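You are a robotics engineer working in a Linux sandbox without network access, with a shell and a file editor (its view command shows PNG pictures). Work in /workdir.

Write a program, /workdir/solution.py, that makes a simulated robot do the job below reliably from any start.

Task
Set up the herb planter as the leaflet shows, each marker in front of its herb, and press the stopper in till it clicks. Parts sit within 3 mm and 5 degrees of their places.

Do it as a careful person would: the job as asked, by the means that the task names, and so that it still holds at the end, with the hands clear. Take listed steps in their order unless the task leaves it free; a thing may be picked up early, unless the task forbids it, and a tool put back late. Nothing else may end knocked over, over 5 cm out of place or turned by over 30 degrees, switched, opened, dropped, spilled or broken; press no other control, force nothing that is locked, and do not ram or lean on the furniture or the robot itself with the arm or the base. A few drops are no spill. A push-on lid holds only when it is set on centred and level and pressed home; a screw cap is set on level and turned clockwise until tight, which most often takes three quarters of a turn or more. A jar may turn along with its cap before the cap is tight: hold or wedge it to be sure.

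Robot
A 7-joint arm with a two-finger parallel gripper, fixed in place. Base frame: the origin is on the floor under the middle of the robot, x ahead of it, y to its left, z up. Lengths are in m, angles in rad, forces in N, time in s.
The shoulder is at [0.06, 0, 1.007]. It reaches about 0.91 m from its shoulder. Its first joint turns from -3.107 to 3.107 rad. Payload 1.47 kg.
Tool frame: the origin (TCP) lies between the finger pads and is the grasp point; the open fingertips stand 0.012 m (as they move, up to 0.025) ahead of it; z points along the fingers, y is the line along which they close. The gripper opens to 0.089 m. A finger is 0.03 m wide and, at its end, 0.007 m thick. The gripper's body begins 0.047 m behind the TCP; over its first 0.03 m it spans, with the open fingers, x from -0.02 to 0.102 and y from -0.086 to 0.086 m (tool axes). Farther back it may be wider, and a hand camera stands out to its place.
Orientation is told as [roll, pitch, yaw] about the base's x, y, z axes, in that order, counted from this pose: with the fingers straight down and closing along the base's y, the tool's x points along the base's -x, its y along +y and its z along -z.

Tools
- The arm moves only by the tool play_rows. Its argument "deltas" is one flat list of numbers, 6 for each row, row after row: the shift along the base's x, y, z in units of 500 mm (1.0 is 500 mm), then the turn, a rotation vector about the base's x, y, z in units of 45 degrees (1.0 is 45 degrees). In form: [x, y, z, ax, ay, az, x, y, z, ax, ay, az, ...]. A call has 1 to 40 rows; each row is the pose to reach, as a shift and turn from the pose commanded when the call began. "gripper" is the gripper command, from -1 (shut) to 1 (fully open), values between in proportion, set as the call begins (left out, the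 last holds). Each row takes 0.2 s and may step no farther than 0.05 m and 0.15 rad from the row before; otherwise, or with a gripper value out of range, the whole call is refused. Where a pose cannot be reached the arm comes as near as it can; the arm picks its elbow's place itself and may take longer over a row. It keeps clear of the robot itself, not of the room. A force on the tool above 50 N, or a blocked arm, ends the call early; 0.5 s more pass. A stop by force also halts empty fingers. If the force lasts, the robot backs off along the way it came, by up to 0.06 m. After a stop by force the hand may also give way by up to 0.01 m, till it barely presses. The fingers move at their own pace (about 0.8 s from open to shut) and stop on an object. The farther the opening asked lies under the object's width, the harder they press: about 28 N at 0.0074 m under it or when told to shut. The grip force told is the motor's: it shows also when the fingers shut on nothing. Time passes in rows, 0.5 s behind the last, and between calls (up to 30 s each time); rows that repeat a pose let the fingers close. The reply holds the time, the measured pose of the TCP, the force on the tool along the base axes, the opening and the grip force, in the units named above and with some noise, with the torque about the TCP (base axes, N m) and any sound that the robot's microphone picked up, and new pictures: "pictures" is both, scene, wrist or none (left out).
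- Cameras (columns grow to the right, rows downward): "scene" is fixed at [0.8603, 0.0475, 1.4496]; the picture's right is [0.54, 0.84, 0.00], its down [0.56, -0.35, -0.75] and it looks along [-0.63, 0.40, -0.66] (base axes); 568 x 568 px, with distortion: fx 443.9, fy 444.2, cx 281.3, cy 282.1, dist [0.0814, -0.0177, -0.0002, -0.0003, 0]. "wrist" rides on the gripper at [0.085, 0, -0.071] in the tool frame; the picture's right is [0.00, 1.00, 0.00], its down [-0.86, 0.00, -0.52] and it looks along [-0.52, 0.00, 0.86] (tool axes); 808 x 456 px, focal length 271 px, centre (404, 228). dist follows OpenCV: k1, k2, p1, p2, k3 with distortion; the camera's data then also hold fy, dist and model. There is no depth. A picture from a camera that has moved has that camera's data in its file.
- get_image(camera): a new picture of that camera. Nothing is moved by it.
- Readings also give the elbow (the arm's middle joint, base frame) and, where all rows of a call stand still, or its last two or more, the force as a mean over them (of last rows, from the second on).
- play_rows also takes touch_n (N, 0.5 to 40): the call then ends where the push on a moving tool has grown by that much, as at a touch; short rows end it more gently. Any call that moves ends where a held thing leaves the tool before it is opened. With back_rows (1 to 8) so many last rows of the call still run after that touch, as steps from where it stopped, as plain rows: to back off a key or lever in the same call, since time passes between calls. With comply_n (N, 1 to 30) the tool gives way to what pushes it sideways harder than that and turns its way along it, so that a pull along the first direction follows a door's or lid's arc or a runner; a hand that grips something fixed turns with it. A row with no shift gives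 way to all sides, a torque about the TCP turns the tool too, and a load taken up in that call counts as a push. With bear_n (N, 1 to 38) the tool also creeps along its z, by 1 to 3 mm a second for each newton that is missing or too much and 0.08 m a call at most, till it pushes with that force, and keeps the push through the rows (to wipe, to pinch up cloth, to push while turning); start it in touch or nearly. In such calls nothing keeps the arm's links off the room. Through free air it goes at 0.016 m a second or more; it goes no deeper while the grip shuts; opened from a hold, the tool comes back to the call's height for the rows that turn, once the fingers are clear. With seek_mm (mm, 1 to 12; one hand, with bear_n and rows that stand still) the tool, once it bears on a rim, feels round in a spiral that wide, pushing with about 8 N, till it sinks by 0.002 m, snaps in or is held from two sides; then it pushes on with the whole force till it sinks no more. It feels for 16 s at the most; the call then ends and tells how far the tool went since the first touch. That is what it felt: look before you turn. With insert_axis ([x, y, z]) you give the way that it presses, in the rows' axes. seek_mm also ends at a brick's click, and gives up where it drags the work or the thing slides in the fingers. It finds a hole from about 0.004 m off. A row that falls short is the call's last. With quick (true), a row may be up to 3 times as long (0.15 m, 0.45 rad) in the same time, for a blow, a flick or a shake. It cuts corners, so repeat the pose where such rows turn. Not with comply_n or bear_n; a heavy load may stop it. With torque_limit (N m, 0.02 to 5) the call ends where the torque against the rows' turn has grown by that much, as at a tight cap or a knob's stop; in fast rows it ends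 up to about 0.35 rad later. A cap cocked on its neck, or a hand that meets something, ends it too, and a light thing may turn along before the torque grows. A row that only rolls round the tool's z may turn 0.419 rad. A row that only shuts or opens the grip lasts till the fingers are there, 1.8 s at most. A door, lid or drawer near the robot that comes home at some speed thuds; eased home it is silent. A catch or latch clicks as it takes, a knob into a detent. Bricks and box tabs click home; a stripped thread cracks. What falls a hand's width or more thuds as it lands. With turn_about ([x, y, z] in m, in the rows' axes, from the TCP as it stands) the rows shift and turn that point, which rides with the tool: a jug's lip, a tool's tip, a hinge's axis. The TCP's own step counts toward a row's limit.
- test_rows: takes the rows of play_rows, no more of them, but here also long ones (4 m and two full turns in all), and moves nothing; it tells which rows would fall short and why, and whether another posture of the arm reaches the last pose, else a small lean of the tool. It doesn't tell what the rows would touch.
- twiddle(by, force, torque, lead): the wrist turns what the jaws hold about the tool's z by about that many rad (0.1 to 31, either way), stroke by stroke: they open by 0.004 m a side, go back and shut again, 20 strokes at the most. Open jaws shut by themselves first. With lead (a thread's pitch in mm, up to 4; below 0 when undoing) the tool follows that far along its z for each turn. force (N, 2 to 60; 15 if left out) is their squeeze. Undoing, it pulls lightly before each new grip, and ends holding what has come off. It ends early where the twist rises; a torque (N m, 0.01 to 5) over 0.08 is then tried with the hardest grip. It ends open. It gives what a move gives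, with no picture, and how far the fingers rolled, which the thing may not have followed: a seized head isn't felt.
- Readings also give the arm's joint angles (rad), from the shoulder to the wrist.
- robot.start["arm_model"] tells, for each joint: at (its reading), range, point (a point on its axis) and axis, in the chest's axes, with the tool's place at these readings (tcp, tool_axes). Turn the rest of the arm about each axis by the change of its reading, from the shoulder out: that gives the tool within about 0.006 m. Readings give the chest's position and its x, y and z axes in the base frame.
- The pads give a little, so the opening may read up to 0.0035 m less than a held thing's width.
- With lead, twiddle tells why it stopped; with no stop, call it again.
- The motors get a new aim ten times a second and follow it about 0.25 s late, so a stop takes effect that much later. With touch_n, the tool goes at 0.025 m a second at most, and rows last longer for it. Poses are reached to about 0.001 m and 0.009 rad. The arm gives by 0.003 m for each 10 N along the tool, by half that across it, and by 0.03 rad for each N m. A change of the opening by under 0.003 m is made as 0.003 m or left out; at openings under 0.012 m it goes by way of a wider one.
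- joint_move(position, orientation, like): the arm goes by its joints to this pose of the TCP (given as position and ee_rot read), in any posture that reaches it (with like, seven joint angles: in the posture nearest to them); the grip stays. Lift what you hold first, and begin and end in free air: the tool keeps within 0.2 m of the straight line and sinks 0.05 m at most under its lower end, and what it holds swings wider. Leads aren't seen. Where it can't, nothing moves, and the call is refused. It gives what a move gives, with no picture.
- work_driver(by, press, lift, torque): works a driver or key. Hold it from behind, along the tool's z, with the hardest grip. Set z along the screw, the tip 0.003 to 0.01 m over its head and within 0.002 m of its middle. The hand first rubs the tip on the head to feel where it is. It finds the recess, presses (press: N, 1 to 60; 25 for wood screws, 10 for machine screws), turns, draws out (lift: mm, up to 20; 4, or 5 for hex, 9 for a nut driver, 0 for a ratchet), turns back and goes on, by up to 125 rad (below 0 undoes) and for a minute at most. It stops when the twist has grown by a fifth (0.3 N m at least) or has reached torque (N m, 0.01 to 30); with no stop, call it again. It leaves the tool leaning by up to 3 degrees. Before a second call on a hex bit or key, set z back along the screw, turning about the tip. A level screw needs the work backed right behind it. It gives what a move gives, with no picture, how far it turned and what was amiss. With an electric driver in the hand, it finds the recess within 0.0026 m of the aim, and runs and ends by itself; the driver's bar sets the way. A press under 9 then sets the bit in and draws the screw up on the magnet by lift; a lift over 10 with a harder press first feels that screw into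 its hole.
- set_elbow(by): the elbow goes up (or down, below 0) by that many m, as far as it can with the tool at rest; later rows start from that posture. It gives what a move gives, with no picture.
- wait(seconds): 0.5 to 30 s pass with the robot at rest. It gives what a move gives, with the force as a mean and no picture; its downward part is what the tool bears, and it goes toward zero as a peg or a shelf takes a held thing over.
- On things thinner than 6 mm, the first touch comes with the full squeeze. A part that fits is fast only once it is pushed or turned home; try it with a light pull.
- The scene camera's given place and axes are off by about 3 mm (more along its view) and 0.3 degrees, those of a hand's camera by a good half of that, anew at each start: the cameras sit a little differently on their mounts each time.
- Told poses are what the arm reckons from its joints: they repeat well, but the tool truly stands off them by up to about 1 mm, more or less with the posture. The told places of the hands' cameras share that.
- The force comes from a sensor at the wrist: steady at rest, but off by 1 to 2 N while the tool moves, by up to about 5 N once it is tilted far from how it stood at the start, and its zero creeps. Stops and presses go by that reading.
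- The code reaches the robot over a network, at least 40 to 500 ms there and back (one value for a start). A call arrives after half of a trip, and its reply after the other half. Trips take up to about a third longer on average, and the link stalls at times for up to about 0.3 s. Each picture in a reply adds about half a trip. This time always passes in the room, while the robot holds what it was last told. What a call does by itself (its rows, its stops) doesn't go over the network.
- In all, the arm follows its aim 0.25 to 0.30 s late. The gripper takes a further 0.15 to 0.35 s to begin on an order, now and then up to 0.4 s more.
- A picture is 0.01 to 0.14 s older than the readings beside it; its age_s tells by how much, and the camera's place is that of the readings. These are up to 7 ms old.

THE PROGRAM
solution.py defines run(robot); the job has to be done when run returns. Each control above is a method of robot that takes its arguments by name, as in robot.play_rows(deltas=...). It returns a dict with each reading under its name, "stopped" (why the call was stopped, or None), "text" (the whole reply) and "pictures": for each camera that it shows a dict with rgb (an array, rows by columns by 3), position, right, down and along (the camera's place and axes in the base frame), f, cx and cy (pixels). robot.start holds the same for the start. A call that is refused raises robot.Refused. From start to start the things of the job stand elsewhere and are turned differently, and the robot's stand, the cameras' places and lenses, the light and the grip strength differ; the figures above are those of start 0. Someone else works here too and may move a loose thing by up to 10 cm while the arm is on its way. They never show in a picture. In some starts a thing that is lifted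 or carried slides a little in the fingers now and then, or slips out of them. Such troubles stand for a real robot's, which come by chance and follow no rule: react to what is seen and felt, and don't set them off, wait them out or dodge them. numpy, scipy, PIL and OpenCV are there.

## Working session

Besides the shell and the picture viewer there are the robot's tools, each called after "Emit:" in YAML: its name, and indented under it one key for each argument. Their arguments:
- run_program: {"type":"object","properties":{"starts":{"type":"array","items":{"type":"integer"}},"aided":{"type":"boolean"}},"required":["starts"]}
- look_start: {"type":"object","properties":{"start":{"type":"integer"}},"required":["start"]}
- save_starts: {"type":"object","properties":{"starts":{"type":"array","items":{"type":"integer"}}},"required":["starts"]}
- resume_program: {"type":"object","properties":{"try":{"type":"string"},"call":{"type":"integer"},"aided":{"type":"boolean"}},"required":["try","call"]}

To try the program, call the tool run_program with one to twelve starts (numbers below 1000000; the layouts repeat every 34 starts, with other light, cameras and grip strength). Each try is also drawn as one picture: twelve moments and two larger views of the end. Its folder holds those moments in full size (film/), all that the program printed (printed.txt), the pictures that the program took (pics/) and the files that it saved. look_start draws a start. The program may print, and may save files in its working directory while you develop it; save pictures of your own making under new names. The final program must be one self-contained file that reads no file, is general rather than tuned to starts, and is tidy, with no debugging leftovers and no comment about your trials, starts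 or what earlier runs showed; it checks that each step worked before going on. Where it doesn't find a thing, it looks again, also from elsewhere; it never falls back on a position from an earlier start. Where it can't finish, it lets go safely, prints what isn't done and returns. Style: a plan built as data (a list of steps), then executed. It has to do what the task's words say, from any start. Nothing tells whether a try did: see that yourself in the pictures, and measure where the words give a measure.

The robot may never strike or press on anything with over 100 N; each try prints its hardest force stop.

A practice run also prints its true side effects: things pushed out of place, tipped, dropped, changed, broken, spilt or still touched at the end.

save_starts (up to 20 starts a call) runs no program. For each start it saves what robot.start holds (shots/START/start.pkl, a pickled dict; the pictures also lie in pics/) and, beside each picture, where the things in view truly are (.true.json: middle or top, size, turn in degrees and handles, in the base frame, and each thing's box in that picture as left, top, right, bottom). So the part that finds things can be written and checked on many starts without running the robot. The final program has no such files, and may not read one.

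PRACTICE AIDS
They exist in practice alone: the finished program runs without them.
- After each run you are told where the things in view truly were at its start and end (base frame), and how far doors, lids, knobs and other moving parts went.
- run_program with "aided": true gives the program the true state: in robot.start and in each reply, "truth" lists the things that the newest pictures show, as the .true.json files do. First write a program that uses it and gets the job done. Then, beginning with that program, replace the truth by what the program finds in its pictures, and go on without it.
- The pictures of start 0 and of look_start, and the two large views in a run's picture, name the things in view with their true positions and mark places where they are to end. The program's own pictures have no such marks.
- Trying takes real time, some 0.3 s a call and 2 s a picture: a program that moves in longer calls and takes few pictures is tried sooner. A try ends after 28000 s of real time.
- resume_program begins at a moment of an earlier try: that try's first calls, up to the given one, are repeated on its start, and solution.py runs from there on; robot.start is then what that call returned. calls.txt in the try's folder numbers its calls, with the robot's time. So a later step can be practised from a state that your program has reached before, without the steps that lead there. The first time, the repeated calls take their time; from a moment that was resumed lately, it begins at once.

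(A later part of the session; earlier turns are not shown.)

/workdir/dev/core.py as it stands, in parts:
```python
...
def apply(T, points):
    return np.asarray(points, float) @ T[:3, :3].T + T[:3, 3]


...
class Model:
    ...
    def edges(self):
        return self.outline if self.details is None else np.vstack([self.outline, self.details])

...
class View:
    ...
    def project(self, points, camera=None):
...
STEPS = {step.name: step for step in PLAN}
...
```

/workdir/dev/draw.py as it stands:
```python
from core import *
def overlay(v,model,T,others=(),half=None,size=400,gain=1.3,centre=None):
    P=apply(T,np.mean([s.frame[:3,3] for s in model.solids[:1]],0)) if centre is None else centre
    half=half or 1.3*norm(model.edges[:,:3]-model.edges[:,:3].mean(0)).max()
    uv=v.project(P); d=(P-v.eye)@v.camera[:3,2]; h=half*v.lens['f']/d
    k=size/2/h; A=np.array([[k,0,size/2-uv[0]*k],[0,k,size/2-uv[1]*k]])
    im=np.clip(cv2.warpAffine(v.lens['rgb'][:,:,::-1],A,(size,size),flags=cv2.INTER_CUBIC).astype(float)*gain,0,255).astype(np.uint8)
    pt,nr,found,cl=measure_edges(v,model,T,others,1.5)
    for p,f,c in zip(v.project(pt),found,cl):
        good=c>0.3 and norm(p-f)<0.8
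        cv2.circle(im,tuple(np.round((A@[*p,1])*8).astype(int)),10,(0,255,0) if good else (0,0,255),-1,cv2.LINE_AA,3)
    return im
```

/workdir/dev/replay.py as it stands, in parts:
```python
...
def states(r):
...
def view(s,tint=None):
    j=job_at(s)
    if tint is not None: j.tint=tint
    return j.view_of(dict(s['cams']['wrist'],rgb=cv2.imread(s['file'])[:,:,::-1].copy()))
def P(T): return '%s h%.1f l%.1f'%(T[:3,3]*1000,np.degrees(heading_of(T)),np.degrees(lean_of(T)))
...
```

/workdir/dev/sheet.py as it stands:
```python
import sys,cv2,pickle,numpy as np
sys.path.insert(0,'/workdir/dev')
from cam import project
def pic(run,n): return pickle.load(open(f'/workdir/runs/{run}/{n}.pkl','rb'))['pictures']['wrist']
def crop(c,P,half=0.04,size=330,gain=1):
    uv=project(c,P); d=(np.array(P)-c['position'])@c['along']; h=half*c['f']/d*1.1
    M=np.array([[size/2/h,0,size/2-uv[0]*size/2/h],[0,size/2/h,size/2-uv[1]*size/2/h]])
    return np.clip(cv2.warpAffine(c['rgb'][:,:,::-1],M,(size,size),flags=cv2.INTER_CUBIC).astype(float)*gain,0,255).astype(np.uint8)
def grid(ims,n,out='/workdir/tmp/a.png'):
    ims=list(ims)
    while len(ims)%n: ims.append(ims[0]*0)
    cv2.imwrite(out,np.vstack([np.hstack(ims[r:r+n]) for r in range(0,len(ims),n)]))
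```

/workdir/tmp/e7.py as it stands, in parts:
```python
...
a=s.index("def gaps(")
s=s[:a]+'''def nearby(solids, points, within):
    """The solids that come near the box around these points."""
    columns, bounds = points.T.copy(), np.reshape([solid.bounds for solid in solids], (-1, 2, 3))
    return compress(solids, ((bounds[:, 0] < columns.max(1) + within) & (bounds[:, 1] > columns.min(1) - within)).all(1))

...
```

View /workdir/runs/028_start145/film.png

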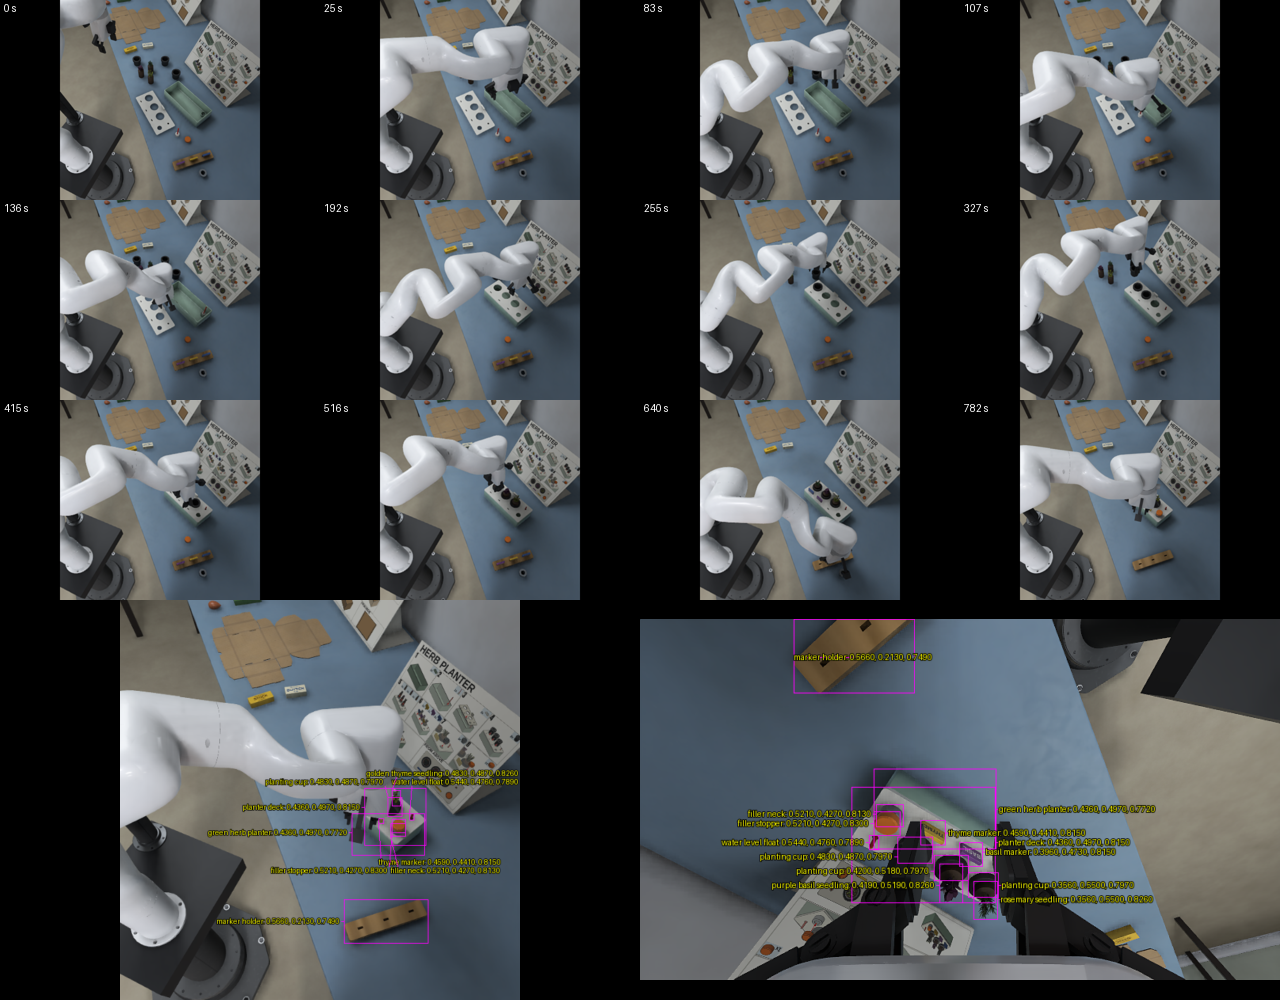

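```bash
cd /workdir && sed -n 182,188p runs/028_start109/calls.txt | cut -c1-400; cat src/d_arm.py
```

```text
182 459.9 s play_rows
183 460.8 s play_rows
184 462.7 s play_rows
185 464.0 s play_rows
186 465.6 s play_rows
187 466.9 s play_rows
188 468.5 s play_rows
# ---------------------------------------------------------------- the hand and the arm

CAMERA = pose((0.085, 0, -0.0705)) @ pitched(-np.arcsin(0.5166)) @ yawed(np.pi / 2)
WRIST = pose((0, 0, -0.25))
DOWN = pitched(np.pi)
FULL_OPENING = 0.089
SHOULDER = np.array([0.06, 0.0])
HIGHEST = TABLE_Z + 0.37         # for the TCP
ROBOT_SOLIDS = [cylinder(0.075, 0.6, 1.1, *SHOULDER), cylinder(0.035, 0.6, 1.8, -0.10, 0.17)]


class Trouble(Exception):
    """Something did not go as it should; the step may be tried again."""


def fingertip(opening):
    """How far the fingertips stand ahead of the TCP."""
    return np.interp(opening, (0, 0.0175, 0.031, 0.045, 0.058, 0.071, 0.089),
                     (0.0245, 0.0254, 0.025, 0.0237, 0.0216, 0.0185, 0.0124))


def finger_solids(opening):
    """The fingers, their links and the palm, in the tool frame."""
    tip, solids = fingertip(opening), [box(0.042, 0.09, -0.075, -0.047)]
    for thickness, near, far in ((0.0075, 0, 0.018), (0.013, 0.018, 0.039), (0.021, 0.039, 0.052),
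                                 (0.032, 0.052, 0.061), (0.046, 0.061, 0.085)):
        solids += [box(0.031, thickness, tip - far, tip - near, y=side * (opening + thickness) / 2) for side in (-1, 1)]
    return solids


@lru_cache(None)
def hand_points(opening):
    """Points on the whole hand, with its camera and the wrist, in the tool frame."""
    body = [box(0.042, 0.06, -0.105, -0.052, x=0.083), box(0.08, 0.024, -0.15, -0.08, x=0.045),
            box(0.07, 0.115, -0.12, -0.065), cylinder(0.05, -0.30, -0.12)]
    return np.vstack([s.surface(0.008) for s in finger_solids(opening)] + [s.surface(0.022) for s in body])


def in_sight(tool, points, solids):
    """The share of the points that the hand's camera would see from this pose."""
    camera = tool @ CAMERA
    local = apply(inverse(camera), points)
    framed = (np.abs(local[:, :2]) < local[:, 2:] * (1.4, 0.8)).all(1)
    return (framed & unhidden(camera[:3, 3], points, solids)).mean()


def polar(tool):
    """Radius, bearing, height, wrist twist and lean (three numbers) of a tool pose."""
    x, y = tool[:2, 3] - SHOULDER
    bearing, heading = np.arctan2(y, x), heading_of(tool)
    lean = turn_of(yawed(-heading) @ tool @ DOWN)
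    return np.array([np.hypot(x, y), bearing, tool[2, 3], wrap(bearing - heading - np.pi), *lean])


def from_polar(radius, bearing, height, twist, *lean):
    place = (*(SHOULDER + radius * np.array([np.cos(bearing), np.sin(bearing)])), height)
    return pose(place, (0, 0, bearing - twist - np.pi)) @ pose(turn=lean or (0, 0, 0)) @ DOWN


def lengths(line, shift, turn):
    """How far along a line of poses in polar form each one lies, in steps of this shift or turn."""
    d = np.diff(line, axis=0)
    shifts = np.hypot(norm(d[:, [0, 2]]), d[:, 1] * np.maximum(line[1:, 0], line[:-1, 0]))
    turns = np.maximum(np.abs(d[:, 1] - d[:, 3]) + norm(d[:, 4:]), np.abs(d[:, 3]))
    return np.r_[0, np.cumsum(np.maximum(shifts / shift, turns / turn))]


def curves(start, end):
    """Lines of poses from start to end (in polar form): the direct one, and others that swing in or out."""
    middle = (start + end) / 2
    bends = [[middle]] + [[np.r_[radius, way[1], middle[2:]]] for radius in (0.40, 0.48, 0.56, 0.64)
                          for way in (start, middle, end)]
    bends += [[np.r_[radius, way[1:4], 0, 0, 0] for way in (start, end)] for radius in (0.34, 0.46)]
    for bend in bends:
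        ways = np.array([start, *bend, end])
        yield BPoly(ways[:, None], (0, 1))(np.linspace(0, 1, int(lengths(ways, 0.015, 0.1)[-1]) + 2))


class Relief:
    """The height of the tallest thing over each place of the table, with all things widened by a margin."""
    CELL, COUNT = 0.005, 500

    def __init__(self, solids, margin):
        heights = np.full((self.COUNT, self.COUNT), TABLE_Z, np.float32)
        for points in (solid.surface(0.007) for solid in solids):
            np.maximum.at(heights, self.cells(points), points[:, 2])
        size = 2 * round(margin / self.CELL) + 1
        self.heights = cv2.dilate(heights, cv2.getStructuringElement(cv2.MORPH_ELLIPSE, (size, size)))

    def cells(self, points):
        return tuple(np.clip(points[:, :2] / self.CELL + self.COUNT / 2, 0, self.COUNT - 1).astype(int).T)

    def lift(self, points, clearance, floor):
        """By how much these points must rise to stay clear of everything and above the floor."""
        return (np.maximum(self.heights[self.cells(points)] + clearance, floor) - points[:, 2]).max()


def wrist_bend(joints):
    """How far the tool is from pointing along the forearm or above it, where the wrist is apt to flip."""
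    return np.hypot(max(joints[5] * np.cos(joints[4]), 0), joints[5] * np.sin(joints[4]))


class Chain:
    """The arm's kinematics, with the elbow kept up."""
    MOVING = [0, 1, 3, 4, 5, 6]

    def __init__(self, start):
        model, chest = start['arm_model'], np.array(start['chest position'])
        self.rest = np.array(model['at'])
        self.points = np.array(model['point']) + chest
        self.axes = np.array(model['axis']) / norm(model['axis'])[:, None]
        self.tool = pose(model['tcp'] + chest, Rotation.from_matrix(np.transpose(model['tool_axes'])).as_rotvec())

    def forward(self, joints):
        """The tool's pose, and the point and the axis of each joint."""
        turns = Rotation.from_rotvec(self.axes * (joints - self.rest)[:, None]).as_matrix()
        T, points, axes = np.eye(4), [], []
        for point, axis, turn in zip(self.points, self.axes, turns):
            points.append(T[:3, :3] @ point + T[:3, 3])
            axes.append(T[:3, :3] @ axis)
            T[:3, :3] = T[:3, :3] @ turn
            T[:3, 3] = points[-1] - T[:3, :3] @ point
        return T @ self.tool, np.array(points), np.array(axes)

    def solve(self, tool):
        _, bearing, _, twist, *_ = polar(tool)
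        joints = np.array([bearing, 0.3, 0, 1.7, 0, 1.1, twist])
        for _ in range(25):
            now, points, axes = self.forward(joints)
            error = np.r_[tool[:3, 3] - now[:3, 3], 0.3 * turn_of(tool @ inverse(now))]
            if norm(error) < 5e-4:
                return joints
            slopes = np.hstack([np.cross(axes, now[:3, 3] - points), 0.3 * axes])[self.MOVING]
            step = np.linalg.solve(slopes @ slopes.T + 1e-4 * np.eye(6), slopes @ error)
            joints[self.MOVING] += step * min(1, 0.5 / np.abs(step).max())
        return None

    def strain(self, tool, solids=()):
        """0 for an easy pose, 1 or more near a limit of the arm, infinite beyond or with the wrist on something."""
        radius, joints = polar(tool @ WRIST)[0], self.rest
        if radius > 0.5 or lean_of(tool @ DOWN) > 0.3:
            joints = self.solve(tool)
            if joints is None:
                return np.inf
            wrist = self.forward(joints)[1][5:6]
            if min(wrist[0, 2] - TABLE_Z, gaps(wrist, solids, 0.1).min()) < 0.075:
                return np.inf
        loads = np.maximum([(0.95 - joints[3]) / 0.33, (0.26 - radius) / 0.1, (abs(polar(tool)[3]) - 2.1) / 0.85], 0)
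        return (loads ** 2).sum() + 3 * max(1 - wrist_bend(joints) / 0.6, 0) ** 2 if loads.max() < 1 else np.inf


class Arm:
    """The robot's controls, in terms of tool poses."""

    def __init__(self, robot):
        self.robot = robot
        self.chain = Chain(robot.start)
        self.bias = np.zeros(3)
        self.clicked = False
        self.take(robot.start)

    def take(self, reply):
        """Notes a reply's readings.  Positions are kept in step with the place told for the hand's camera."""
        self.tool = pose(reply['position'], Rotation.from_euler('xyz', reply['ee_rot']).as_rotvec()) @ DOWN
        picture = (reply.get('pictures') or {}).get('wrist')
        if picture:
            seen = camera_pose(picture) @ inverse(CAMERA)
            self.bias = seen[:3, 3] - self.tool[:3, 3]
            self.tool[:3, :3] = seen[:3, :3]
        self.tool[:3, 3] += self.bias
        self.opening = reply['gripper_width']
        self.joints = reply['joint angles']
        self.clicked |= 'snap' in reply.get('text', '')
        return reply

    def call(self, control, **arguments):
        try:
            return self.take(control(**arguments))
        except self.robot.Refused as refusal:
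            raise Trouble(f'a move was refused: {refusal}') from None

    @staticmethod
    def check(reply):
        if reply['stopped']:
            raise Trouble(f'a move was stopped: {reply["stopped"]}')

    def play(self, start, poses, **options):
        rows = [np.r_[(T - start)[:3, 3] / 0.5, turn_of(T @ inverse(start)) / (np.pi / 4)] for T in poses]
        return self.call(self.robot.play_rows, deltas=np.concatenate(rows).tolist(), **options)

    def hold(self, rows=1, **options):
        return self.play(self.tool, [self.tool] * rows, **options)

    def set_opening(self, opening):
        self.hold(2, gripper=float(np.clip(2 * opening / FULL_OPENING - 1, -1, 1)))

    def follow(self, legs, pace=1.0):
        """Moves along these lines of poses (in polar form), easing into and out of each."""
        poses = [self.tool]
        for leg in map(np.array, legs):
            along = lengths(leg, 0.046 * pace, 0.135 * pace)
            if along[-1] > 0.004:
                rows = np.arange(np.ceil(along[-1]) + 2)
                marks = np.cumsum(np.minimum(np.minimum(rows + 1, len(rows) - rows), 3))
                ways = [np.interp(marks / marks[-1] * along[-1], along, column) for column in leg.T]
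                poses += [from_polar(*way) for way in zip(*ways)]
        count = min(int(20 / pace), 40)
        for first in range(0, len(poses) - 1, count):
            self.check(self.play(poses[first], poses[first + 1:first + 1 + count]))
        if apart(self.tool, poses[-1]) > 0.008 or norm(turn_of(self.tool @ inverse(poses[-1]))) > 0.06:
            raise Trouble('the arm fell short of its aim')

    def move(self, tool, pace=1.0):
        self.follow([[polar(self.tool), polar(tool)]], pace)

    def rise(self, height, step=0.012):
        """Goes straight up, gently at first."""
        shares = np.linspace(0, 1, int(np.ceil(2 * height / step)) + 2)[1:] ** 2
        self.check(self.play(self.tool, [raised(self.tool, height * s) for s in shares]))

    def lower(self, depth, force, step=0.002):
        """Goes straight down, slowly at the end, until that depth or a touch with that force."""
        depths = [depth]
        while depths[0] > step:
            depths.insert(0, max(depths[0] - step * min(1 + 0.25 * max(len(depths) - 3, 0), 4), 1e-4))
        return self.play(self.tool, [raised(self.tool, -d) for d in depths[-40:]], touch_n=force)

    def push(self, force):
        """Presses straight down, slowly, up to that force."""
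        self.play(self.tool, [raised(self.tool, -0.0012 * row) for row in range(1, 33)], touch_n=force)

    def wipe(self, shift, force):
        """Moves slowly by a level shift, bearing down with this force."""
        shares = np.r_[0, 0, 0, 0, np.linspace(0, 1, int(norm(shift) / 0.003) + 2), 1]
        self.check(self.play(self.tool, [pose(share * shift) @ self.tool for share in shares], bear_n=force))

    def unwind(self, tool):
        """Goes to a pose in free air by the joints, into the posture with the elbow up; in stages if need be."""
        goal = self.chain.solve(tool)
        for stages in (1, 3, 7):
            with suppress(self.robot.Refused):
                for joints in np.linspace(self.joints, goal, stages + 1)[1:]:
                    T = self.chain.forward(joints)[0] @ DOWN
                    angles = Rotation.from_matrix(T[:3, :3]).as_euler('xyz')
                    self.check(self.take(self.robot.joint_move(
                        position=T[:3, 3].tolist(), orientation=angles.tolist(), like=joints.tolist())))
                return

    def straighten(self, elbow=True):
        """Brings the arm back to its usual posture, if the wrist is about to flip or the elbow has swung aside."""
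        _, _, swing, _, roll, bend, _ = self.joints
        if min(bend, bend * np.cos(roll)) < 0.05 or (elbow and abs(swing) > 0.7):
            now = polar(self.tool)
            with suppress(Trouble):
                self.follow([[now, np.r_[now[:2], max(now[2], TABLE_Z + 0.2), now[3:]],
                              np.r_[np.clip(now[0], 0.35, 0.5), now[1], HIGHEST - 0.04, now[3:]]]])
            self.unwind(from_polar(0.46, now[1], HIGHEST - 0.02, np.clip(now[3], -2, 2)))

    def route(self, goal, points, solids, floor, low):
        """The legs of a way to the goal that keeps these points of the tool clear of the solids and above a floor.

        A low way keeps as near to the table as it can, and goes round the things on it rather than over them.
        """
        start, end = polar(self.tool), polar(goal)
        for margin, clearance in ((0.02, 0.028), (0.01, 0.012)):
            relief, ways = Relief(solids, margin), []
            for line in curves(start, end):
                needed = line[:, 2] + [relief.lift(apply(from_polar(*way), points), clearance, floor) for way in line]
                line[:, 2] = min(start[2], end[2]) if low else line[:, 2]
                along = lengths(line, 1, 6)
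                line[:, 2] = np.maximum(line[:, 2], (needed - 1.5 * np.abs(along - along[:, None])).max(1))
                inwards = max(min(start[0], end[0]) - line[:, 0].min(), 0)
                cost = np.diff(along) @ (line[1:, 2] - TABLE_Z) + 0.1 * np.ptp(line[:, 2]) + 0.3 * inwards
                ways.append((cost, line))
            best = (np.inf, None)
            for cost, line in sorted(ways, key=by_score):
                if cost < best[0] and line[:, 2].max() < max(HIGHEST, start[2] + 0.01):
                    strains = [self.chain.strain(from_polar(*way)) for way in line[:0:-4]]
                    best = min(best, (cost + 0.02 * (max(strains) - min(strains[0], 5)), line), key=by_score)
            if best[0] < np.inf:
                return [[start, best[1][0]], best[1], [best[1][-1], end]]
        raise Trouble('there is no clear way for the hand')
```

```bash
cd /workdir && cat src/c_vision.py
```

```text
# ---------------------------------------------------------------- pictures
# Colours are boxes in (log R/G, log B/G, log brightness), all counted from the table's own colour.

COLOURS = {
    'table': ((-0.09, 0.07), (-0.07, 0.10), (-1.2, 1.0)),
    'green': ((-0.10, 0.11), (-0.34, -0.13), (-1.0, 1.2)),
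    'white': ((0.10, 0.25), (-0.25, -0.08), (0.2, 3.0)),
    'paper': ((0.08, 0.28), (-0.28, -0.07), (-0.6, 3.0)),
    'pale': ((0.09, 0.33), (-0.25, -0.07), (-0.5, 3.0)),
    'grey': ((0.05, 0.19), (-0.14, -0.02), (-1.1, 0.6)),
    'black': ((0.00, 0.22), (-0.16, 0.03), (-4.0, -0.3)),
    'shade': ((-1.0, 1.0), (-1.0, 1.0), (-4.0, -1.2)),
    'dim': ((-0.1, 0.3), (-0.25, 0.1), (-4.0, -0.65)),
    'brown': ((0.18, 0.48), (-0.42, -0.14), (-2.4, -0.25)),
    'red': ((0.50, 2.00), (-0.35, 0.15), (-1.5, 0.6)),
    'orange': ((0.50, 1.10), (-1.30, -0.42), (-1.2, 0.8)),
    'blue': ((-0.40, 0.03), (0.13, 0.60), (-1.4, 0.5)),
    'purple': ((0.30, 0.80), (0.06, 0.60), (-1.2, 0.6)),
    'yellow': ((0.15, 0.50), (-1.60, -0.68), (-1.4, 0.8)),
    'dark leaves': ((-0.25, 0.04), (-0.55, -0.13), (-1.8, -0.1)),
    'purple leaves': ((0.30, 0.85), (-0.02, 0.45), (-2.0, -0.2)),
    'golden leaves': ((0.00, 0.22), (-1.20, -0.40), (-1.4, 0.6)),
}
GAMMA = 2.2


def log_colours(rgb):
    logs = np.log(cv2.GaussianBlur(rgb.astype(np.float32), (0, 0), 0.9) + 6)
    return np.stack([logs[..., 0] - logs[..., 1], logs[..., 2] - logs[..., 1], logs.mean(2)], -1)


def table_tint(rgb):
    """The table's colour in an overview: it is the bluest large area."""
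    pixels = log_colours(rgb)[::4, ::4].reshape(-1, 3)
    pixels = pixels[pixels[:, 2] > 3.7]
    blueness = pixels[:, 1] - pixels[:, 0]
    return np.median(pixels[blueness > np.percentile(blueness, 95) - 0.1], 0)


def camera_pose(picture):
    axes = np.transpose([picture[name] for name in ('right', 'down', 'along')])
    return pose(picture['position'], Rotation.from_matrix(axes).as_rotvec())


class View:
    """One picture, with its camera and the solids that stand in front of the scene."""

    def __init__(self, picture, tint, screens=()):
        self.lens = picture
        self.told = self.camera = camera_pose(picture)
        self.screens = list(screens)
        self.image = cv2.GaussianBlur(picture['rgb'].astype(np.float32) ** GAMMA, (0, 0), 0.7)
        self.size = np.array(self.image.shape[1::-1])
        self.colours = log_colours(picture['rgb']) - tint.astype(np.float32)
        table = norm(self.colours[::4, ::4, :2]) < 0.06
        if table.mean() > 0.03:
            self.colours[..., 2] -= np.median(self.colours[::4, ::4, 2][table])
        self.masks = {}

    @property
    def eye(self):
        return self.camera[:3, 3]

    def mask(self, colour):
        if colour not in self.masks:
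            low, high = np.transpose(COLOURS[colour])
            self.masks[colour] = cv2.inRange(self.colours, low, high) > 0
        return self.masks[colour]

    def project(self, points, camera=None):
        camera = self.camera if camera is None else camera
        local = (points - camera[:3, 3]) @ camera[:3, :3]
        xy = local[..., :2] / np.maximum(local[..., 2:], 1e-4)
        lens = self.lens
        if 'dist' in lens:
            square = np.minimum((xy ** 2).sum(-1, keepdims=True), 2.0)
            xy = xy * (1 + square * (lens['dist'][0] + square * lens['dist'][1]))
        return xy * (lens['f'], lens.get('fy', lens['f'])) + (lens['cx'], lens['cy'])

    def framed(self, pixels, margin=1):
        return ((pixels > margin) & (pixels < self.size - 1 - margin)).all(-1)

    def sees(self, points, others=(), margin=0.0015):
        return self.framed(self.project(points), 4) & unhidden(self.eye, points, [*self.screens, *others], margin)

    def shows(self, points, colour):
        """For each point: whether it has this colour, and whether it is in the picture at all."""
        pixels = self.project(points)
        u, v = np.moveaxis(np.clip(pixels + 0.5, 0, self.size - 1).astype(int), -1, 0)
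        return self.mask(colour)[v, u], self.framed(pixels) & self.open[v, u]

    @property
    def open(self):
        """The pixels that no screen covers."""
        if 'open' not in self.masks:
            mask = np.ones(self.image.shape[:2], np.uint8)
            for solid in self.screens:
                pixels = self.project(solid.surface(0.02))
                cv2.fillConvexPoly(mask, cv2.convexHull(np.clip(pixels, -3e4, 3e4).astype(np.int32)), 0)
            self.masks['open'] = mask > 0
        return self.masks['open']

    def edge_offsets(self, pixels, normals, reach, shading):
        """How far along each normal the clearest edge lies (pixels), and how clear it is."""
        steps = np.arange(-reach - 1, reach + 1.01, 0.25)
        lines = pixels[:, None] + steps[:, None] * normals[:, None]
        beside = normals[:, None, ::-1] * (-1, 1)
        values = sum(cv2.remap(self.image, (lines + k * beside).astype(np.float32), None, cv2.INTER_LINEAR)
                     for k in (-1.2, 0, 1.2)) / 3
        change, level = values[:, 4:] - values[:, :-4], values[:, 2:-2] + 1
        hue = level.mean(1, keepdims=True) / norm(level.mean(1))[:, None, None]
        bright = (change * hue).sum(-1)
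        strength = np.hypot(shading * bright, 2.5 * norm(change - bright[..., None] * hue))
        clarity = strength / (GAMMA * norm(level) * (1 + 40 / norm(level ** (1 / GAMMA))))
        before, here, after = strength[:, :-2], strength[:, 1:-1], strength[:, 2:]
        peaks = np.where((here >= before) & (here > after), clarity[:, 1:-1], 0)
        steps = steps[3:-3]
        best = np.arange(len(pixels)), np.argmax(peaks * (1 - 0.5 * (steps / steps[-1]) ** 2), 1)
        bend = np.minimum(before - 2 * here + after, -1e-9)[best]
        return steps[best[1]] + np.clip(0.125 * (before - after)[best] / bend, -0.2, 0.2), peaks[best]


# ---------------------------------------------------------------- finding parts by colour

def colour_scores(views, model, attitude, places, probe, others=(), samples=60, doubt=0.15):
    """How well the model, in this attitude at each of these places, matches the colours (1 at best)."""
    rows = model.outline[np.argsort(np.arange(len(model.outline)) * 0.618 % 1)[:10 * samples]]      # evenly mixed
    point, first, second = (rows[:, k:k + 3] @ attitude[:3, :3].T for k in (0, 6, 9))
    out = (first + second) / norm(first + second)[:, None]
    total, weight = np.zeros(len(places)), np.zeros(len(places))
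    for view in views:
        towards = view.eye - places
        front = [towards @ n.T > (n * point).sum(1) for n in (first, second)]
        rim = front[0] ^ front[1]
        used = np.argsort(~rim, axis=1, kind='stable')[:, :min(samples, rim.sum(1).max())]
        rim = np.take_along_axis(rim, used, 1)
        groups = [((point - probe * out)[used], model.colour, True, rim),
                  ((point + probe * out)[used], model.colour, False, rim)]
        if not model.hollow or lean_of(attitude) < 0.3:
            groups += [(spots @ attitude[:3, :3].T, colour, wanted, np.ones((1, len(spots)), bool))
                       for spots, colour, wanted in model.spots]
        score, cover = 1.0, 1.0
        for points, colour, wanted, counted in groups:
            found, seen = view.shows(places[:, None] + points, colour)
            seen = seen & counted
            score = score * ((found == wanted) & seen).sum(1) / np.maximum(seen.sum(1), 1)
            cover = np.minimum(cover, seen.sum(1) / np.maximum(counted.sum(1), 1))
        trust = cover ** 3 * (towards[:, 2] / norm(towards)) ** 2 / norm(towards)
        trust *= unhidden(view.eye, places + attitude[:3, :3] @ model.anchor, others)
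        total += trust * score
        weight += trust
    return total / (weight + doubt)


def grid(centre, radius, step):
    """Level places around a centre."""
    steps = np.arange(-np.ceil(radius / step), np.ceil(radius / step) + 1) * step
    offsets = np.stack(np.meshgrid(steps, steps, [0.0]), -1).reshape(-1, 3)
    return centre + offsets[norm(offsets) <= radius + step / 2]


def distinct(matches, spacing=0.03):
    """The matches (score, pose), best first, without those that lie close to a better one."""
    kept = []
    for score, T in sorted(matches, key=by_score, reverse=True):
        if all(apart(T, other) > spacing for _, other in kept):
            kept.append((score, T))
    return kept


def coloured(views, model, points, others, share):
    """Those of the points that are in sight and have the part's colour in more than this share of the views."""
    votes = np.sum([(found & seen, seen) for found, seen in (view.shows(points, model.colour) for view in views)], 0)
    points = points[votes[0] > share * votes[1]]
    return points[np.any([unhidden(view.eye, points, others) for view in views], 0)]


def search(views, model, rest, centre, radius, count=1, others=()):
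    """The best matches (score, pose) of a part that rests like `rest`, within a radius of centre."""
    size = norm(model.outline[:, :3] @ rest[:2, :3].T).max()
    symmetry = model.symmetry if lean_of(rest) < 0.1 else 1
    step = 1.5 * model.probe
    turns = int(np.ceil(2 * np.pi / symmetry * size / (1.5 * step))) if symmetry else 1
    stride = 2 * np.pi / max(symmetry, 1) / turns
    anchor = apply(rest, model.anchor)
    seeds = grid(np.array([centre[0], centre[1], anchor[2]]), radius + norm(anchor[:2] - rest[:2, 3]), step)
    seeds = coloured(views, model, seeds, others, 0.3)
    matches = []
    for angle in np.arange(turns) * stride if len(seeds) else ():
        attitude = yawed(angle) @ rest
        places = seeds - attitude[:3, :3] @ model.anchor
        if len(places) > 300:
            places = places[np.argsort(-colour_scores(views, model, attitude, places, model.probe, (), 12))[:200]]
        scores = colour_scores(views, model, attitude, places, model.probe, others)
        for _ in range(count + 1):
            best = scores.argmax()
            matches.append((scores[best], places[best], angle))
            scores = np.where(norm(places - places[best]) < 0.03, -1, scores)
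    refined = []
    for score, place, angle in sorted(matches, key=by_score, reverse=True)[:4 * count + 4]:
        for scale in (0.5, 0.25):
            places = grid(place, 2 * scale * step, scale * step)
            angles = angle + stride * scale * np.array((-1, 0, 1) if symmetry else (0,))
            scores = np.array([colour_scores(views, model, yawed(a) @ rest, places, model.probe * (0.5 + scale), others)
                               for a in angles])
            a, p = np.unravel_index(scores.argmax(), scores.shape)
            score, place, angle = scores[a, p], places[p], angles[a]
        T = yawed(angle) @ rest
        T[:3, 3] = place
        refined.append((score, T))
    return distinct(refined)[:count]


def has_colours(views, model, T, others):
    """Whether the part's telling colour shows where it should, as far as that place is in sight."""
    points, colour = next((spot[:2] for spot in model.spots if spot[2]), ([model.anchor], model.colour))
    points = apply(T, points)
    shown = np.concatenate([view.shows(points, colour)[0][view.sees(points, others, 0)] for view in views])
    return len(shown) > 0 and shown.mean() > 0.25


def socket_contrast(view, planter):
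    """How much brighter the float socket's rim is than its inside, or None where it is out of sight."""
    contrasts = []
    for centre in grid(np.array([*FLOAT_HOLE, 0.0175]), 0.002, 0.001):
        rings = apply(planter, [centre + spokes(32) * radius for radius in (0.0135, 0.0100)])
        if view.sees(rings, placed(PLANTER.solids[:4], planter), 0).mean() < 0.95:
            return None
        light = cv2.remap(view.colours[..., 2], view.project(rings).astype(np.float32), None, cv2.INTER_LINEAR)
        contrasts.append((light[0] - light[1]).mean())
    return max(contrasts)


# ---------------------------------------------------------------- fitting edges

def facing_edges(eye, model, T):
    """Points and directions of the edges that a part shows to this eye."""
    rows = model.edges
    point = apply(T, rows[:, :3])
    along, first, second = (rows[:, k:k + 3] @ T[:3, :3].T for k in (3, 6, 9))
    front = [((eye - point) * n).sum(1) > 0 for n in (first, second)]
    shown = (front[0] ^ front[1]) | (front[0] & front[1] & (rows[:, 12] > 0))
    for solid in placed(model.solids, T):
        shown[shown] = ~solid.hides(eye, point[shown], 0.001) | (solid.distance(point[shown]) < 0.001)
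    return point[shown], along[shown]


def measure_edges(view, model, T, others, reach):
    """Edge points, the normals of their images, where the picture has them, and how clearly."""
    point, along = facing_edges(view.eye, model, T)
    seen = view.sees(point, others)
    point, along = point[seen], along[seen]
    if not len(point):
        return point, np.zeros((0, 2)), np.zeros((0, 2)), np.zeros(0)
    pixels = view.project(point)
    tangent = view.project(point + 1e-4 * along) - pixels
    normals = tangent[:, ::-1] * (1, -1) / (norm(tangent)[:, None] + 1e-12)
    offsets, strength = view.edge_offsets(pixels, normals, reach, model.shading)
    return point, normals, pixels + offsets[:, None] * normals, np.clip(strength / 0.02 - 0.7, 0, 1)


@dataclass
class Fit:
    pose: np.ndarray
    quality: float       # the share of the expected edge points that the pictures bear out
    points: int
    mount: np.ndarray    # correction of the camera's place on the hand


LEVEL = (0.01, 0.01, 0, 0, 0, 0.1)
FREE = (0.01, 0.01, 0.01, 0.3, 0.3, 0.3)
FIXED = (0,) * 6
FEW_POINTS = 12                  # with fewer in sight, a fit tells little
WIDE = (6, 4, 2.5, 2, 2)         # how far edges are sought in each round of a fit, in pixels


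def fit(views, model, start, freedom=LEVEL, frame=None, others=(), reaches=WIDE, mount=FIXED):
    """Fits the model's edges to the views.

    freedom holds the expected shifts and turns from `start` along the axes of `frame` (level, if left
    out), and mount those of the camera.
    """
    frame = pose(start[:3, 3]) if frame is None else frame
    spread = np.array([*freedom, *mount])
    free = np.flatnonzero(spread)
    local = inverse(frame) @ start
    x = np.zeros(12)

    def unpack(x):
        return frame @ pose(x[:3], x[3:6]) @ local, pose(x[6:9], x[9:])

    def errors(x, data):
        T, shift = unpack(x)
        return np.concatenate([((view.project(apply(T, point), camera @ shift) - found) * normals).sum(1)
                               for view, camera, (point, normals, found, _) in zip(views, cameras, data)])

    cameras = [view.camera for view in views]
    for reach in reaches:
        T, shift = unpack(x)
        data = []
        for view, camera in zip(views, cameras):
            view.camera = camera @ shift
            point, *rest = measure_edges(view, model, T, others, reach)
            view.camera = camera
            data.append((apply(inverse(T), point), *rest))
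        clear = np.concatenate([d[3] for d in data])
        error = errors(x, data)
        slopes = np.transpose([(errors(x + 1e-5 * np.eye(12)[k], data) - error) / 1e-5 for k in free])
        step = np.zeros(len(free))
        for _ in range(8 if len(free) else 0):
            weight = clear / (1 + ((error + slopes @ step) / (0.2 * reach + 0.1)) ** 2)
            step = -np.linalg.solve(slopes.T * weight @ slopes + np.diag(spread[free] ** -2),
                                    slopes.T @ (weight * error) + x[free] / spread[free] ** 2)
        x[free] += step
    T, shift = unpack(x)
    tolerance = np.concatenate([0.5 + 0.0003 * view.lens['f'] / norm(apply(T, d[0]) - view.eye) for view, d in zip(views, data)])
    quality = (clear * (np.abs(errors(x, data)) < tolerance)).sum() / max(len(clear), 1)
    return Fit(T, quality, len(clear), shift)


def equivalent(model, T, like):
    """Of the poses in which the part looks the same as in T, the one nearest to `like`."""
    relative = inverse(T) @ like
    spin = np.arctan2(relative[1, 0] - relative[0, 1], relative[0, 0] + relative[1, 1])
    if model.symmetry:
        spin = np.round(spin * model.symmetry / (2 * np.pi)) * 2 * np.pi / model.symmetry
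    return T @ yawed(spin)


def likeness_of(views, model, T):
    return colour_scores(views, model, T, T[None, :3, 3], model.probe, doubt=1e-6)[0] / model.likeness


def recognise(views, model, guess, radius, others=(), freedom=LEVEL):
    """The fit of a part that rests like its guessed pose and within a radius of it, or None."""
    def in_place(seen):
        return apart(seen.pose, guess) < 0.0025

    def merit(seen):
        return seen.quality * min(seen.points / max(fits[0].points, 1), 1) + 0.12 * in_place(seen)

    fits = [fit(views, model, guess, freedom, others=others, reaches=reaches) for reaches in ((2.5, 2, 2), WIDE)]
    best = max(fits, key=merit)
    if best.quality > 0.75 and best.points >= 24:
        return best
    if best.points < FEW_POINTS and has_colours(views, model, guess, others):
        return replace(best, pose=guess)
    matches = search(views, model, guess, guess[:3, 3], radius, 2, others)
    starts = [equivalent(model, T, guess) for score, T in matches if score > 0.5 * model.likeness]
    fits += [fit(views, model, pose(shift) @ T, freedom, others=others)
             for T in starts for shift in grid(np.zeros(3), 1.5 * model.probe, 1.5 * model.probe)]
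    return max((seen for seen in fits if seen.quality > 0.5 and seen.points >= FEW_POINTS
                and (in_place(seen) or likeness_of(views, model, seen.pose) > 0.7)), key=merit, default=None)


def attitudes(model):
    """Turns that cover all the ways that a part can lie."""
    def spread(angle):
        return np.linspace(0, angle, int(angle / step) + 1, endpoint=False)

    step = np.clip(3.6 * model.probe / model.size, 0.16, 0.3)
    for tilt in np.linspace(0, model.tipping, 2 * round(model.tipping / 2 / step) + 1):
        for way in spread(2 * np.pi * np.sin(tilt)) / max(np.sin(tilt), 1e-6):
            for spin in spread(model.symmetry and 2 * np.pi / model.symmetry):
                yield yawed(way) @ pose(turn=(tilt, 0, 0)) @ yawed(spin)


def identify(views, model, anchor, others):
    """The fit of a part in any attitude whose anchor is near this point, or None.  Needs views from several sides."""
    step, radius = 1.5 * model.probe, max(0.03, 0.3 * model.size)
    seeds = np.vstack([grid(anchor + rise * UP, radius, step) for rise in np.arange(-radius, radius, step)])
    seeds = coloured(views, model, seeds, others, 0.6)
    body, matches, fits = model.points, [], []
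    for attitude in attitudes(model):
        places = seeds - attitude[:3, :3] @ model.anchor
        places = places[places[:, 2] + (body @ attitude[2, :3]).min() > TABLE_Z - step]
        if len(places):
            scores = colour_scores(views, model, attitude, places, model.probe, samples=20)
            matches.append((scores.max(), pose(places[scores.argmax()]) @ attitude))
    for _, T in sorted(matches, key=by_score, reverse=True)[:30]:
        seen = fit(views, model, T, FREE, pose(apply(T, body.mean(0))), others, (9, *WIDE))
        likeness, points = likeness_of(views, model, seen.pose), apply(seen.pose, body)
        height = points[:, 2].min() - TABLE_Z
        supported = height > -0.006 and min(height, gaps(points, others).min()) < 0.006
        if supported and seen.quality > 0.5 and seen.points >= 30 and likeness > 0.5:
            fits.append((seen.quality + 0.1 * likeness + 30 * min(height, 0), seen))
    return max(fits, key=by_score, default=(0, None))[1]
```

```bash
cd /workdir && cat src/b_models.py
```

```text
# ---------------------------------------------------------------- the parts
# An edge sample is a row of 13 numbers: its point, its direction, the normals of the two faces that
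# meet there, and whether it also shows as a crease (else only where it is part of the outline).

def edge_rows(points, along, first, second, crease):
    columns = [np.broadcast_to(np.asarray(c, float), points.shape) for c in (points, along, first, second)]
    return np.hstack(columns + [np.full((len(points), 1), float(crease))])


def spokes(count, phase=0.0):
    angles = (np.arange(count) + phase) * 2 * np.pi / count
    return np.stack([np.cos(angles), np.sin(angles), 0 * angles], 1)


def ring(radius, z, face, count=32, centre=(0, 0), hole=False, crease=False):
    """A circular edge of a top (face 1) or bottom (face -1) face."""
    out = spokes(count)
    return edge_rows(out * radius + (*centre, z), np.cross(UP, out), face * UP, -out if hole else out, crease)


def flank(radius, z0, z1, levels):
    """The straight outlines of a cylinder."""
    return np.vstack([edge_rows(spokes(48) * radius + z * UP, UP, spokes(48, -0.5), spokes(48, 0.5), False)
                      for z in np.linspace(z0, z1, levels)])


def border(length, width, z, face, counts, inset, centre=(0, 0), hole=False, crease=False):
    """The four edges of a rectangular face, without its corners."""
    rows = []
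    for side, out in enumerate(spokes(4)):
        along = np.cross(UP, out)
        reach, span = ((length, width), (width, length))[side % 2]
        steps = np.linspace(inset - span / 2, span / 2 - inset, counts[1 - side % 2])[:, None]
        rows.append(edge_rows(out * reach / 2 + steps * along + (*centre, z), along, face * UP,
                              -out if hole else out, crease))
    return np.vstack(rows)


def corners(length, width, z0, z1, levels):
    """The four upright edges of a box."""
    heights = np.linspace(z0, z1, levels)[:, None] * UP
    return np.vstack([edge_rows(heights + (x * length / 2, y * width / 2, 0), UP, (x, 0, 0), (0, y, 0), False)
                      for x in (-1, 1) for y in (-1, 1)])


def rounded(rows, radius):
    """The same square edges, rounded off."""
    def normal(angle):
        return np.cos(angle) * rows[:, 6:9] + np.sin(angle) * rows[:, 9:12]

    centres = rows[:, :3] - radius * (rows[:, 6:9] + rows[:, 9:12])
    return np.vstack([edge_rows(centres + radius * normal(a), rows[:, 3:6], normal(a - np.pi / 12),
                                normal(a + np.pi / 12), False) for a in np.radians((15, 45, 75))])


def column(radius, z0, z1):
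    return np.vstack([spokes(4, k / 2) * radius + z * UP for k, z in enumerate(np.linspace(z0, z1, 3))])


@dataclass
class Model:
    """A part in its own frame: z up, the origin under its middle."""
    colour: str
    outline: np.ndarray                  # edges of the body that has this colour
    solids: list
    details: np.ndarray = None           # further edges, for the fine fit
    spots: list = field(default_factory=list)    # (points, colour, whether it is expected there)
    hollow: bool = False                 # the spots mark holes, which show only from above
    anchor: tuple = (0, 0, 0)            # a point that shows the colour
    symmetry: int = 0                    # equal positions in a full turn; 0 for a round part
    probe: float = 0.003                 # how far to each side of an edge colours are sampled
    shading: float = 1.0                 # weight of brightness against hue in an edge
    likeness: float = 0.4                # the least colour score that counts as a match
    tipping: float = np.pi               # how far from upright it may come to lie

    @property
    def edges(self):
        return self.outline if self.details is None else np.vstack([self.outline, self.details])

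    @cached_property
    def points(self):
        return np.vstack([solid.surface(0.006) for solid in self.solids])

    @property
    def size(self):
        """How far the part reaches from its anchor."""
        return norm(self.edges[:, :3] - self.anchor).max()


CUP_HOLES = [(-0.095, 0.012), (-0.025, 0.012), (0.045, 0.012)]
MARKER_SLOTS = [(x, -0.040) for x, _ in CUP_HOLES]
FILLER_HOLE, FLOAT_HOLE, TAB = (0.106, -0.024), (0.106, 0.030), (0.010, 0.050)

PLANTER = Model(
    'green', rounded(np.vstack([border(0.270, 0.115, 0.065, 1, (30, 14), 0.012),
                                border(0.270, 0.115, 0, -1, (30, 14), 0.012)]), 0.002),
    [box(0.270, 0.004, 0, 0.065, y=side * 0.0555) for side in (-1, 1)]
    + [box(0.004, 0.115, 0, 0.065, x=side * 0.133) for side in (-1, 1)]
    + [box(0.270, 0.115, 0, 0.0045), cylinder(0.0152, 0, 0.0175, *FLOAT_HOLE)],
    anchor=(0, 0, 0.05), symmetry=2, probe=0.008, shading=0.15, likeness=0.7)
DECK = Model(
    'white', np.vstack([border(0.270, 0.115, 0.013, 1, (30, 14), 0.010, crease=True)]
                       + [ring(0.024, 0.013, 1, 32, c, hole=True, crease=True) for c in CUP_HOLES]),
    [box(0.270, 0.115, 0.007, 0.013), box(0.260, 0.105, 0, 0.007), box(0.032, 0.008, 0.013, 0.034, *TAB)],
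    details=np.vstack([border(0.270, 0.115, 0.007, -1, (30, 14), 0.010),
                       ring(0.0125, 0.013, 1, 24, FILLER_HOLE, hole=True, crease=True),
                       ring(0.0049, 0.013, 1, 12, FLOAT_HOLE, hole=True, crease=True)]
                      + [border(0.013, 0.005, 0.013, 1, (4, 2), 0.0015, c, hole=True, crease=True)
                         for c in MARKER_SLOTS]),
    spots=[(np.array([(*c, 0.013) for c in CUP_HOLES + [FILLER_HOLE]]), 'white', False)],
    hollow=True, anchor=(-0.06, -0.022, 0.013), symmetry=1, probe=0.008, likeness=0.6, tipping=0.65)
FLOAT = Model(
    'pale', np.vstack([ring(0.011, 0.020, 1, crease=True), ring(0.0107, 0.0007, -1), flank(0.011, 0.004, 0.016, 3)]),
    [cylinder(0.011, 0, 0.020), cylinder(0.003, 0.020, 0.089)],
    details=flank(0.003, 0.028, 0.084, 14), spots=[(column(0, 0.04, 0.08), 'red', True)],
    anchor=(0, 0, 0.016), tipping=2.2)
CUP = Model(
    'black', np.vstack([ring(0.0274, 0.052, 1, 48, crease=True), ring(0.0278, 0.040, -1), ring(0.0214, 0.0008, -1),
                        flank(0.0279, 0.043, 0.049, 2), flank(0.0234, 0.008, 0.035, 6)]),
    [cylinder(0.023, 0, 0.040), cylinder(0.0275, 0.040, 0.052)],
    details=ring(0.0205, 0.052, 1, hole=True, crease=True), spots=[(column(0.008, 0.050, 0.052), 'shade', True)],
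    hollow=True, anchor=(0, 0, 0.045), probe=0.004, likeness=0.35)
NECK = Model(
    'grey', np.vstack([ring(0.0167, 0.0245, 1, 40, crease=True), ring(0.0168, 0.010, -1),
                       flank(0.0168, 0.013, 0.022, 3)]),
    [cylinder(0.0113, 0, 0.010), cylinder(0.0168, 0.010, 0.025)],
    details=np.vstack([ring(0.0091, 0.0245, 1, hole=True, crease=True), ring(0.011, 0, -1, 24)]),
    spots=[(column(0.003, 0.024, 0.025), 'dim', True), (spokes(12) * 0.013 + 0.025 * UP, 'dim', False)],
    hollow=True, anchor=(0.012, 0, 0.025))
STOPPER = Model(
    'orange', np.vstack([ring(0.0158, 0.017, 1, 40), ring(0.016, 0.006, -1), flank(0.016, 0.008, 0.015, 3)]),
    [cylinder(0.008, 0, 0.006), cylinder(0.016, 0.006, 0.019)],
    details=np.vstack([ring(0.0141, 0.019, 1, crease=True), ring(0.0078, 0, -1, 24)]), anchor=(0, 0, 0.015))


def seedling(leaves):
    return Model(
        'brown', np.vstack([ring(0.0177, 0.0025, -1), flank(0.018, 0.005, 0.053, 10)]),
        [cylinder(0.018, 0, 0.058), cylinder(0.019, 0.064, 0.102)], details=ring(0.018, 0.058, 1, crease=True),
        spots=[(column(0.004, 0.070, 0.084), leaves, True)], anchor=(0, 0, 0.025), probe=0.005, likeness=0.18)


def marker(colour):
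    foot = border(0.0396, 0.0065, 0.0143, -1, (16, 3), 0.0015)
    return Model(
        colour, np.vstack([border(0.0394, 0.0061, 0.036, 1, (12, 3), 0.0015, crease=True),
                           foot[np.abs(foot[:, 0]) > 0.007], corners(0.0397, 0.0067, 0.017, 0.033, 5)]),
        [box(0.011, 0.003, 0, 0.014), box(0.040, 0.007, 0.014, 0.036)],
        details=np.vstack([border(0.0115, 0.0026, 0, -1, (5, 1), 0.0015), corners(0.0118, 0.003, 0.003, 0.010, 4)]),
        anchor=(0, 0, 0.033), symmetry=2, probe=0.0025, shading=0.4, likeness=0.25)


def leaflet():
    """The leaning card; its origin is the middle of its foot, and it faces along -y."""
    face = pose(turn=(np.radians(62), 0, 0)) @ pose((0, 0.15, 0))
    rows = border(0.42, 0.30, 0, 1, (24, 16), 0.01, crease=True)
    rows = rows[rows[:, 1] < 0.05]
    turned = [rows[:, k:k + 3] @ face[:3, :3].T for k in (3, 6, 9)]
    return Model(
        'paper', np.hstack([apply(face, rows[:, :3]), *turned, rows[:, 12:]]),
        [box(0.42, 0.30, -0.10, 0).at(face)],
        spots=[(np.array([(x, -0.012, 0) for x in np.linspace(-0.2, 0.2, 15)]), 'table', True)],
        anchor=(0, 0.004, 0.008), symmetry=1, probe=0.012, likeness=0.35)


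LEAFLET = leaflet()
HOLDER = box(0.068, 0.040, -0.004, 0.014)        # a marker's share of the bar that it comes in
```

```bash
cd /workdir && ls runs/028_start109 runs/028_start109/pics | head -20; ls runs/028_start109/pics | sed -n 120,130p; cat dev/replay.py | head -40; cat dev/surv.py | head -50
```

```text
runs/028_start109:
calls.txt
film
film.png
log.txt
pics
printed.txt
solution.py
states.pkl

runs/028_start109/pics:
000_scene.json
000_scene.png
000_wrist.json
000_wrist.png
004_wrist.json
004_wrist.png
006_wrist.json
006_wrist.png
009_wrist.json
206_wrist.png
209_wrist.json
209_wrist.png
214_wrist.json
214_wrist.png
218_wrist.json
218_wrist.png
226_wrist.json
226_wrist.png
228_wrist.json
228_wrist.png
from core import *
from draw import overlay
from sheet import grid as sgrid
import pickle,glob,os,sys
np.set_printoptions(precision=2,suppress=True,linewidth=200)
def rundir(r): return sorted(glob.glob('/workdir/runs/%s*'%r))[0] if not os.path.isdir(str(r)) else r
def states(r):
    d=rundir(r); f=open(d+'/states.pkl','rb'); o=[None,None]
    try:
        while True: o.append(pickle.load(f))
    except EOFError: pass
    files=sorted(glob.glob(d+'/pics/*_wrist.png'),key=lambda f:int(os.path.basename(f).split('_')[0])); k=1
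    for s in o[2:]:
        if 'wrist' in s['cams']: s['file']=files[k]; k+=1
    return o
class Fake:
    def __init__(s): s.start=pickle.load(open('/workdir/shots/0/start.pkl','rb'))
def job_at(s):
    j=Assembler(Fake()); j.arm.tool=s['tool']; j.arm.opening=s['opening']
    for k in ('mount','tint','planter','leaflet','held'): setattr(j,k,s[k])
    j.loose=dict(s['loose']); j.fitted=dict(s['fitted']); j.load=STEPS.get(s['load'])
    return j
def view(s,tint=None):
    j=job_at(s)
    if tint is not None: j.tint=tint
    return j.view_of(dict(s['cams']['wrist'],rgb=cv2.imread(s['file'])[:,:,::-1].copy()))
def P(T): return '%s h%.1f l%.1f'%(T[:3,3]*1000,np.degrees(heading_of(T)),np.degrees(lean_of(T)))
def E(T): return '%s r%s'%(T[:3,3]*1000,np.degrees(turn_of(T)))
from replay import *
def survey_views(r,first=2,n=6):
    S=states(r); tint=S[first+n]['tint']
    V=[]
    for s in S[first:first+n]:
        s=dict(s); s['mount']=np.eye(4); V.append(view(s,tint))
    truth={}
    for s in S[first:first+n]:
        for t in s['truth'] or []:
            truth[(t['name'],tuple(np.round(t['centre'],2)))]=t
    return S,V,list(truth.values())
```

```bash
cd /workdir && cat > dev/t1.py <<'E'
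from replay import *
S=states('028_start109')
ims=[]
for p in (61,62):
    s=S[p]; v=view(s); print(s['file'], P(s['tool']), s['opening'])
    im=cv2.imread(s['file'])
    T=s['tool']@s['held']
    pts=v.project(apply(T,STEPS['thyme seedling'].model.edges[:,:3]))
    for x,y in pts: cv2.circle(im,(int(x),int(y)),1,(0,255,0),-1)
    ims.append(im[100:456,200:608])
cv2.imwrite('/tmp/a.png',cv2.resize(np.hstack(ims),None,fx=1.5,fy=1.5))
E
dev/py dev/t1.py
```

```text
/workdir/runs/028_start109/pics/214_wrist.png [229.59 664.93 808.14] h-74.6 l174.1 0.0359
/workdir/runs/028_start109/pics/218_wrist.png [427.55 386.17 926.41] h106.8 l173.8 0.0273
```

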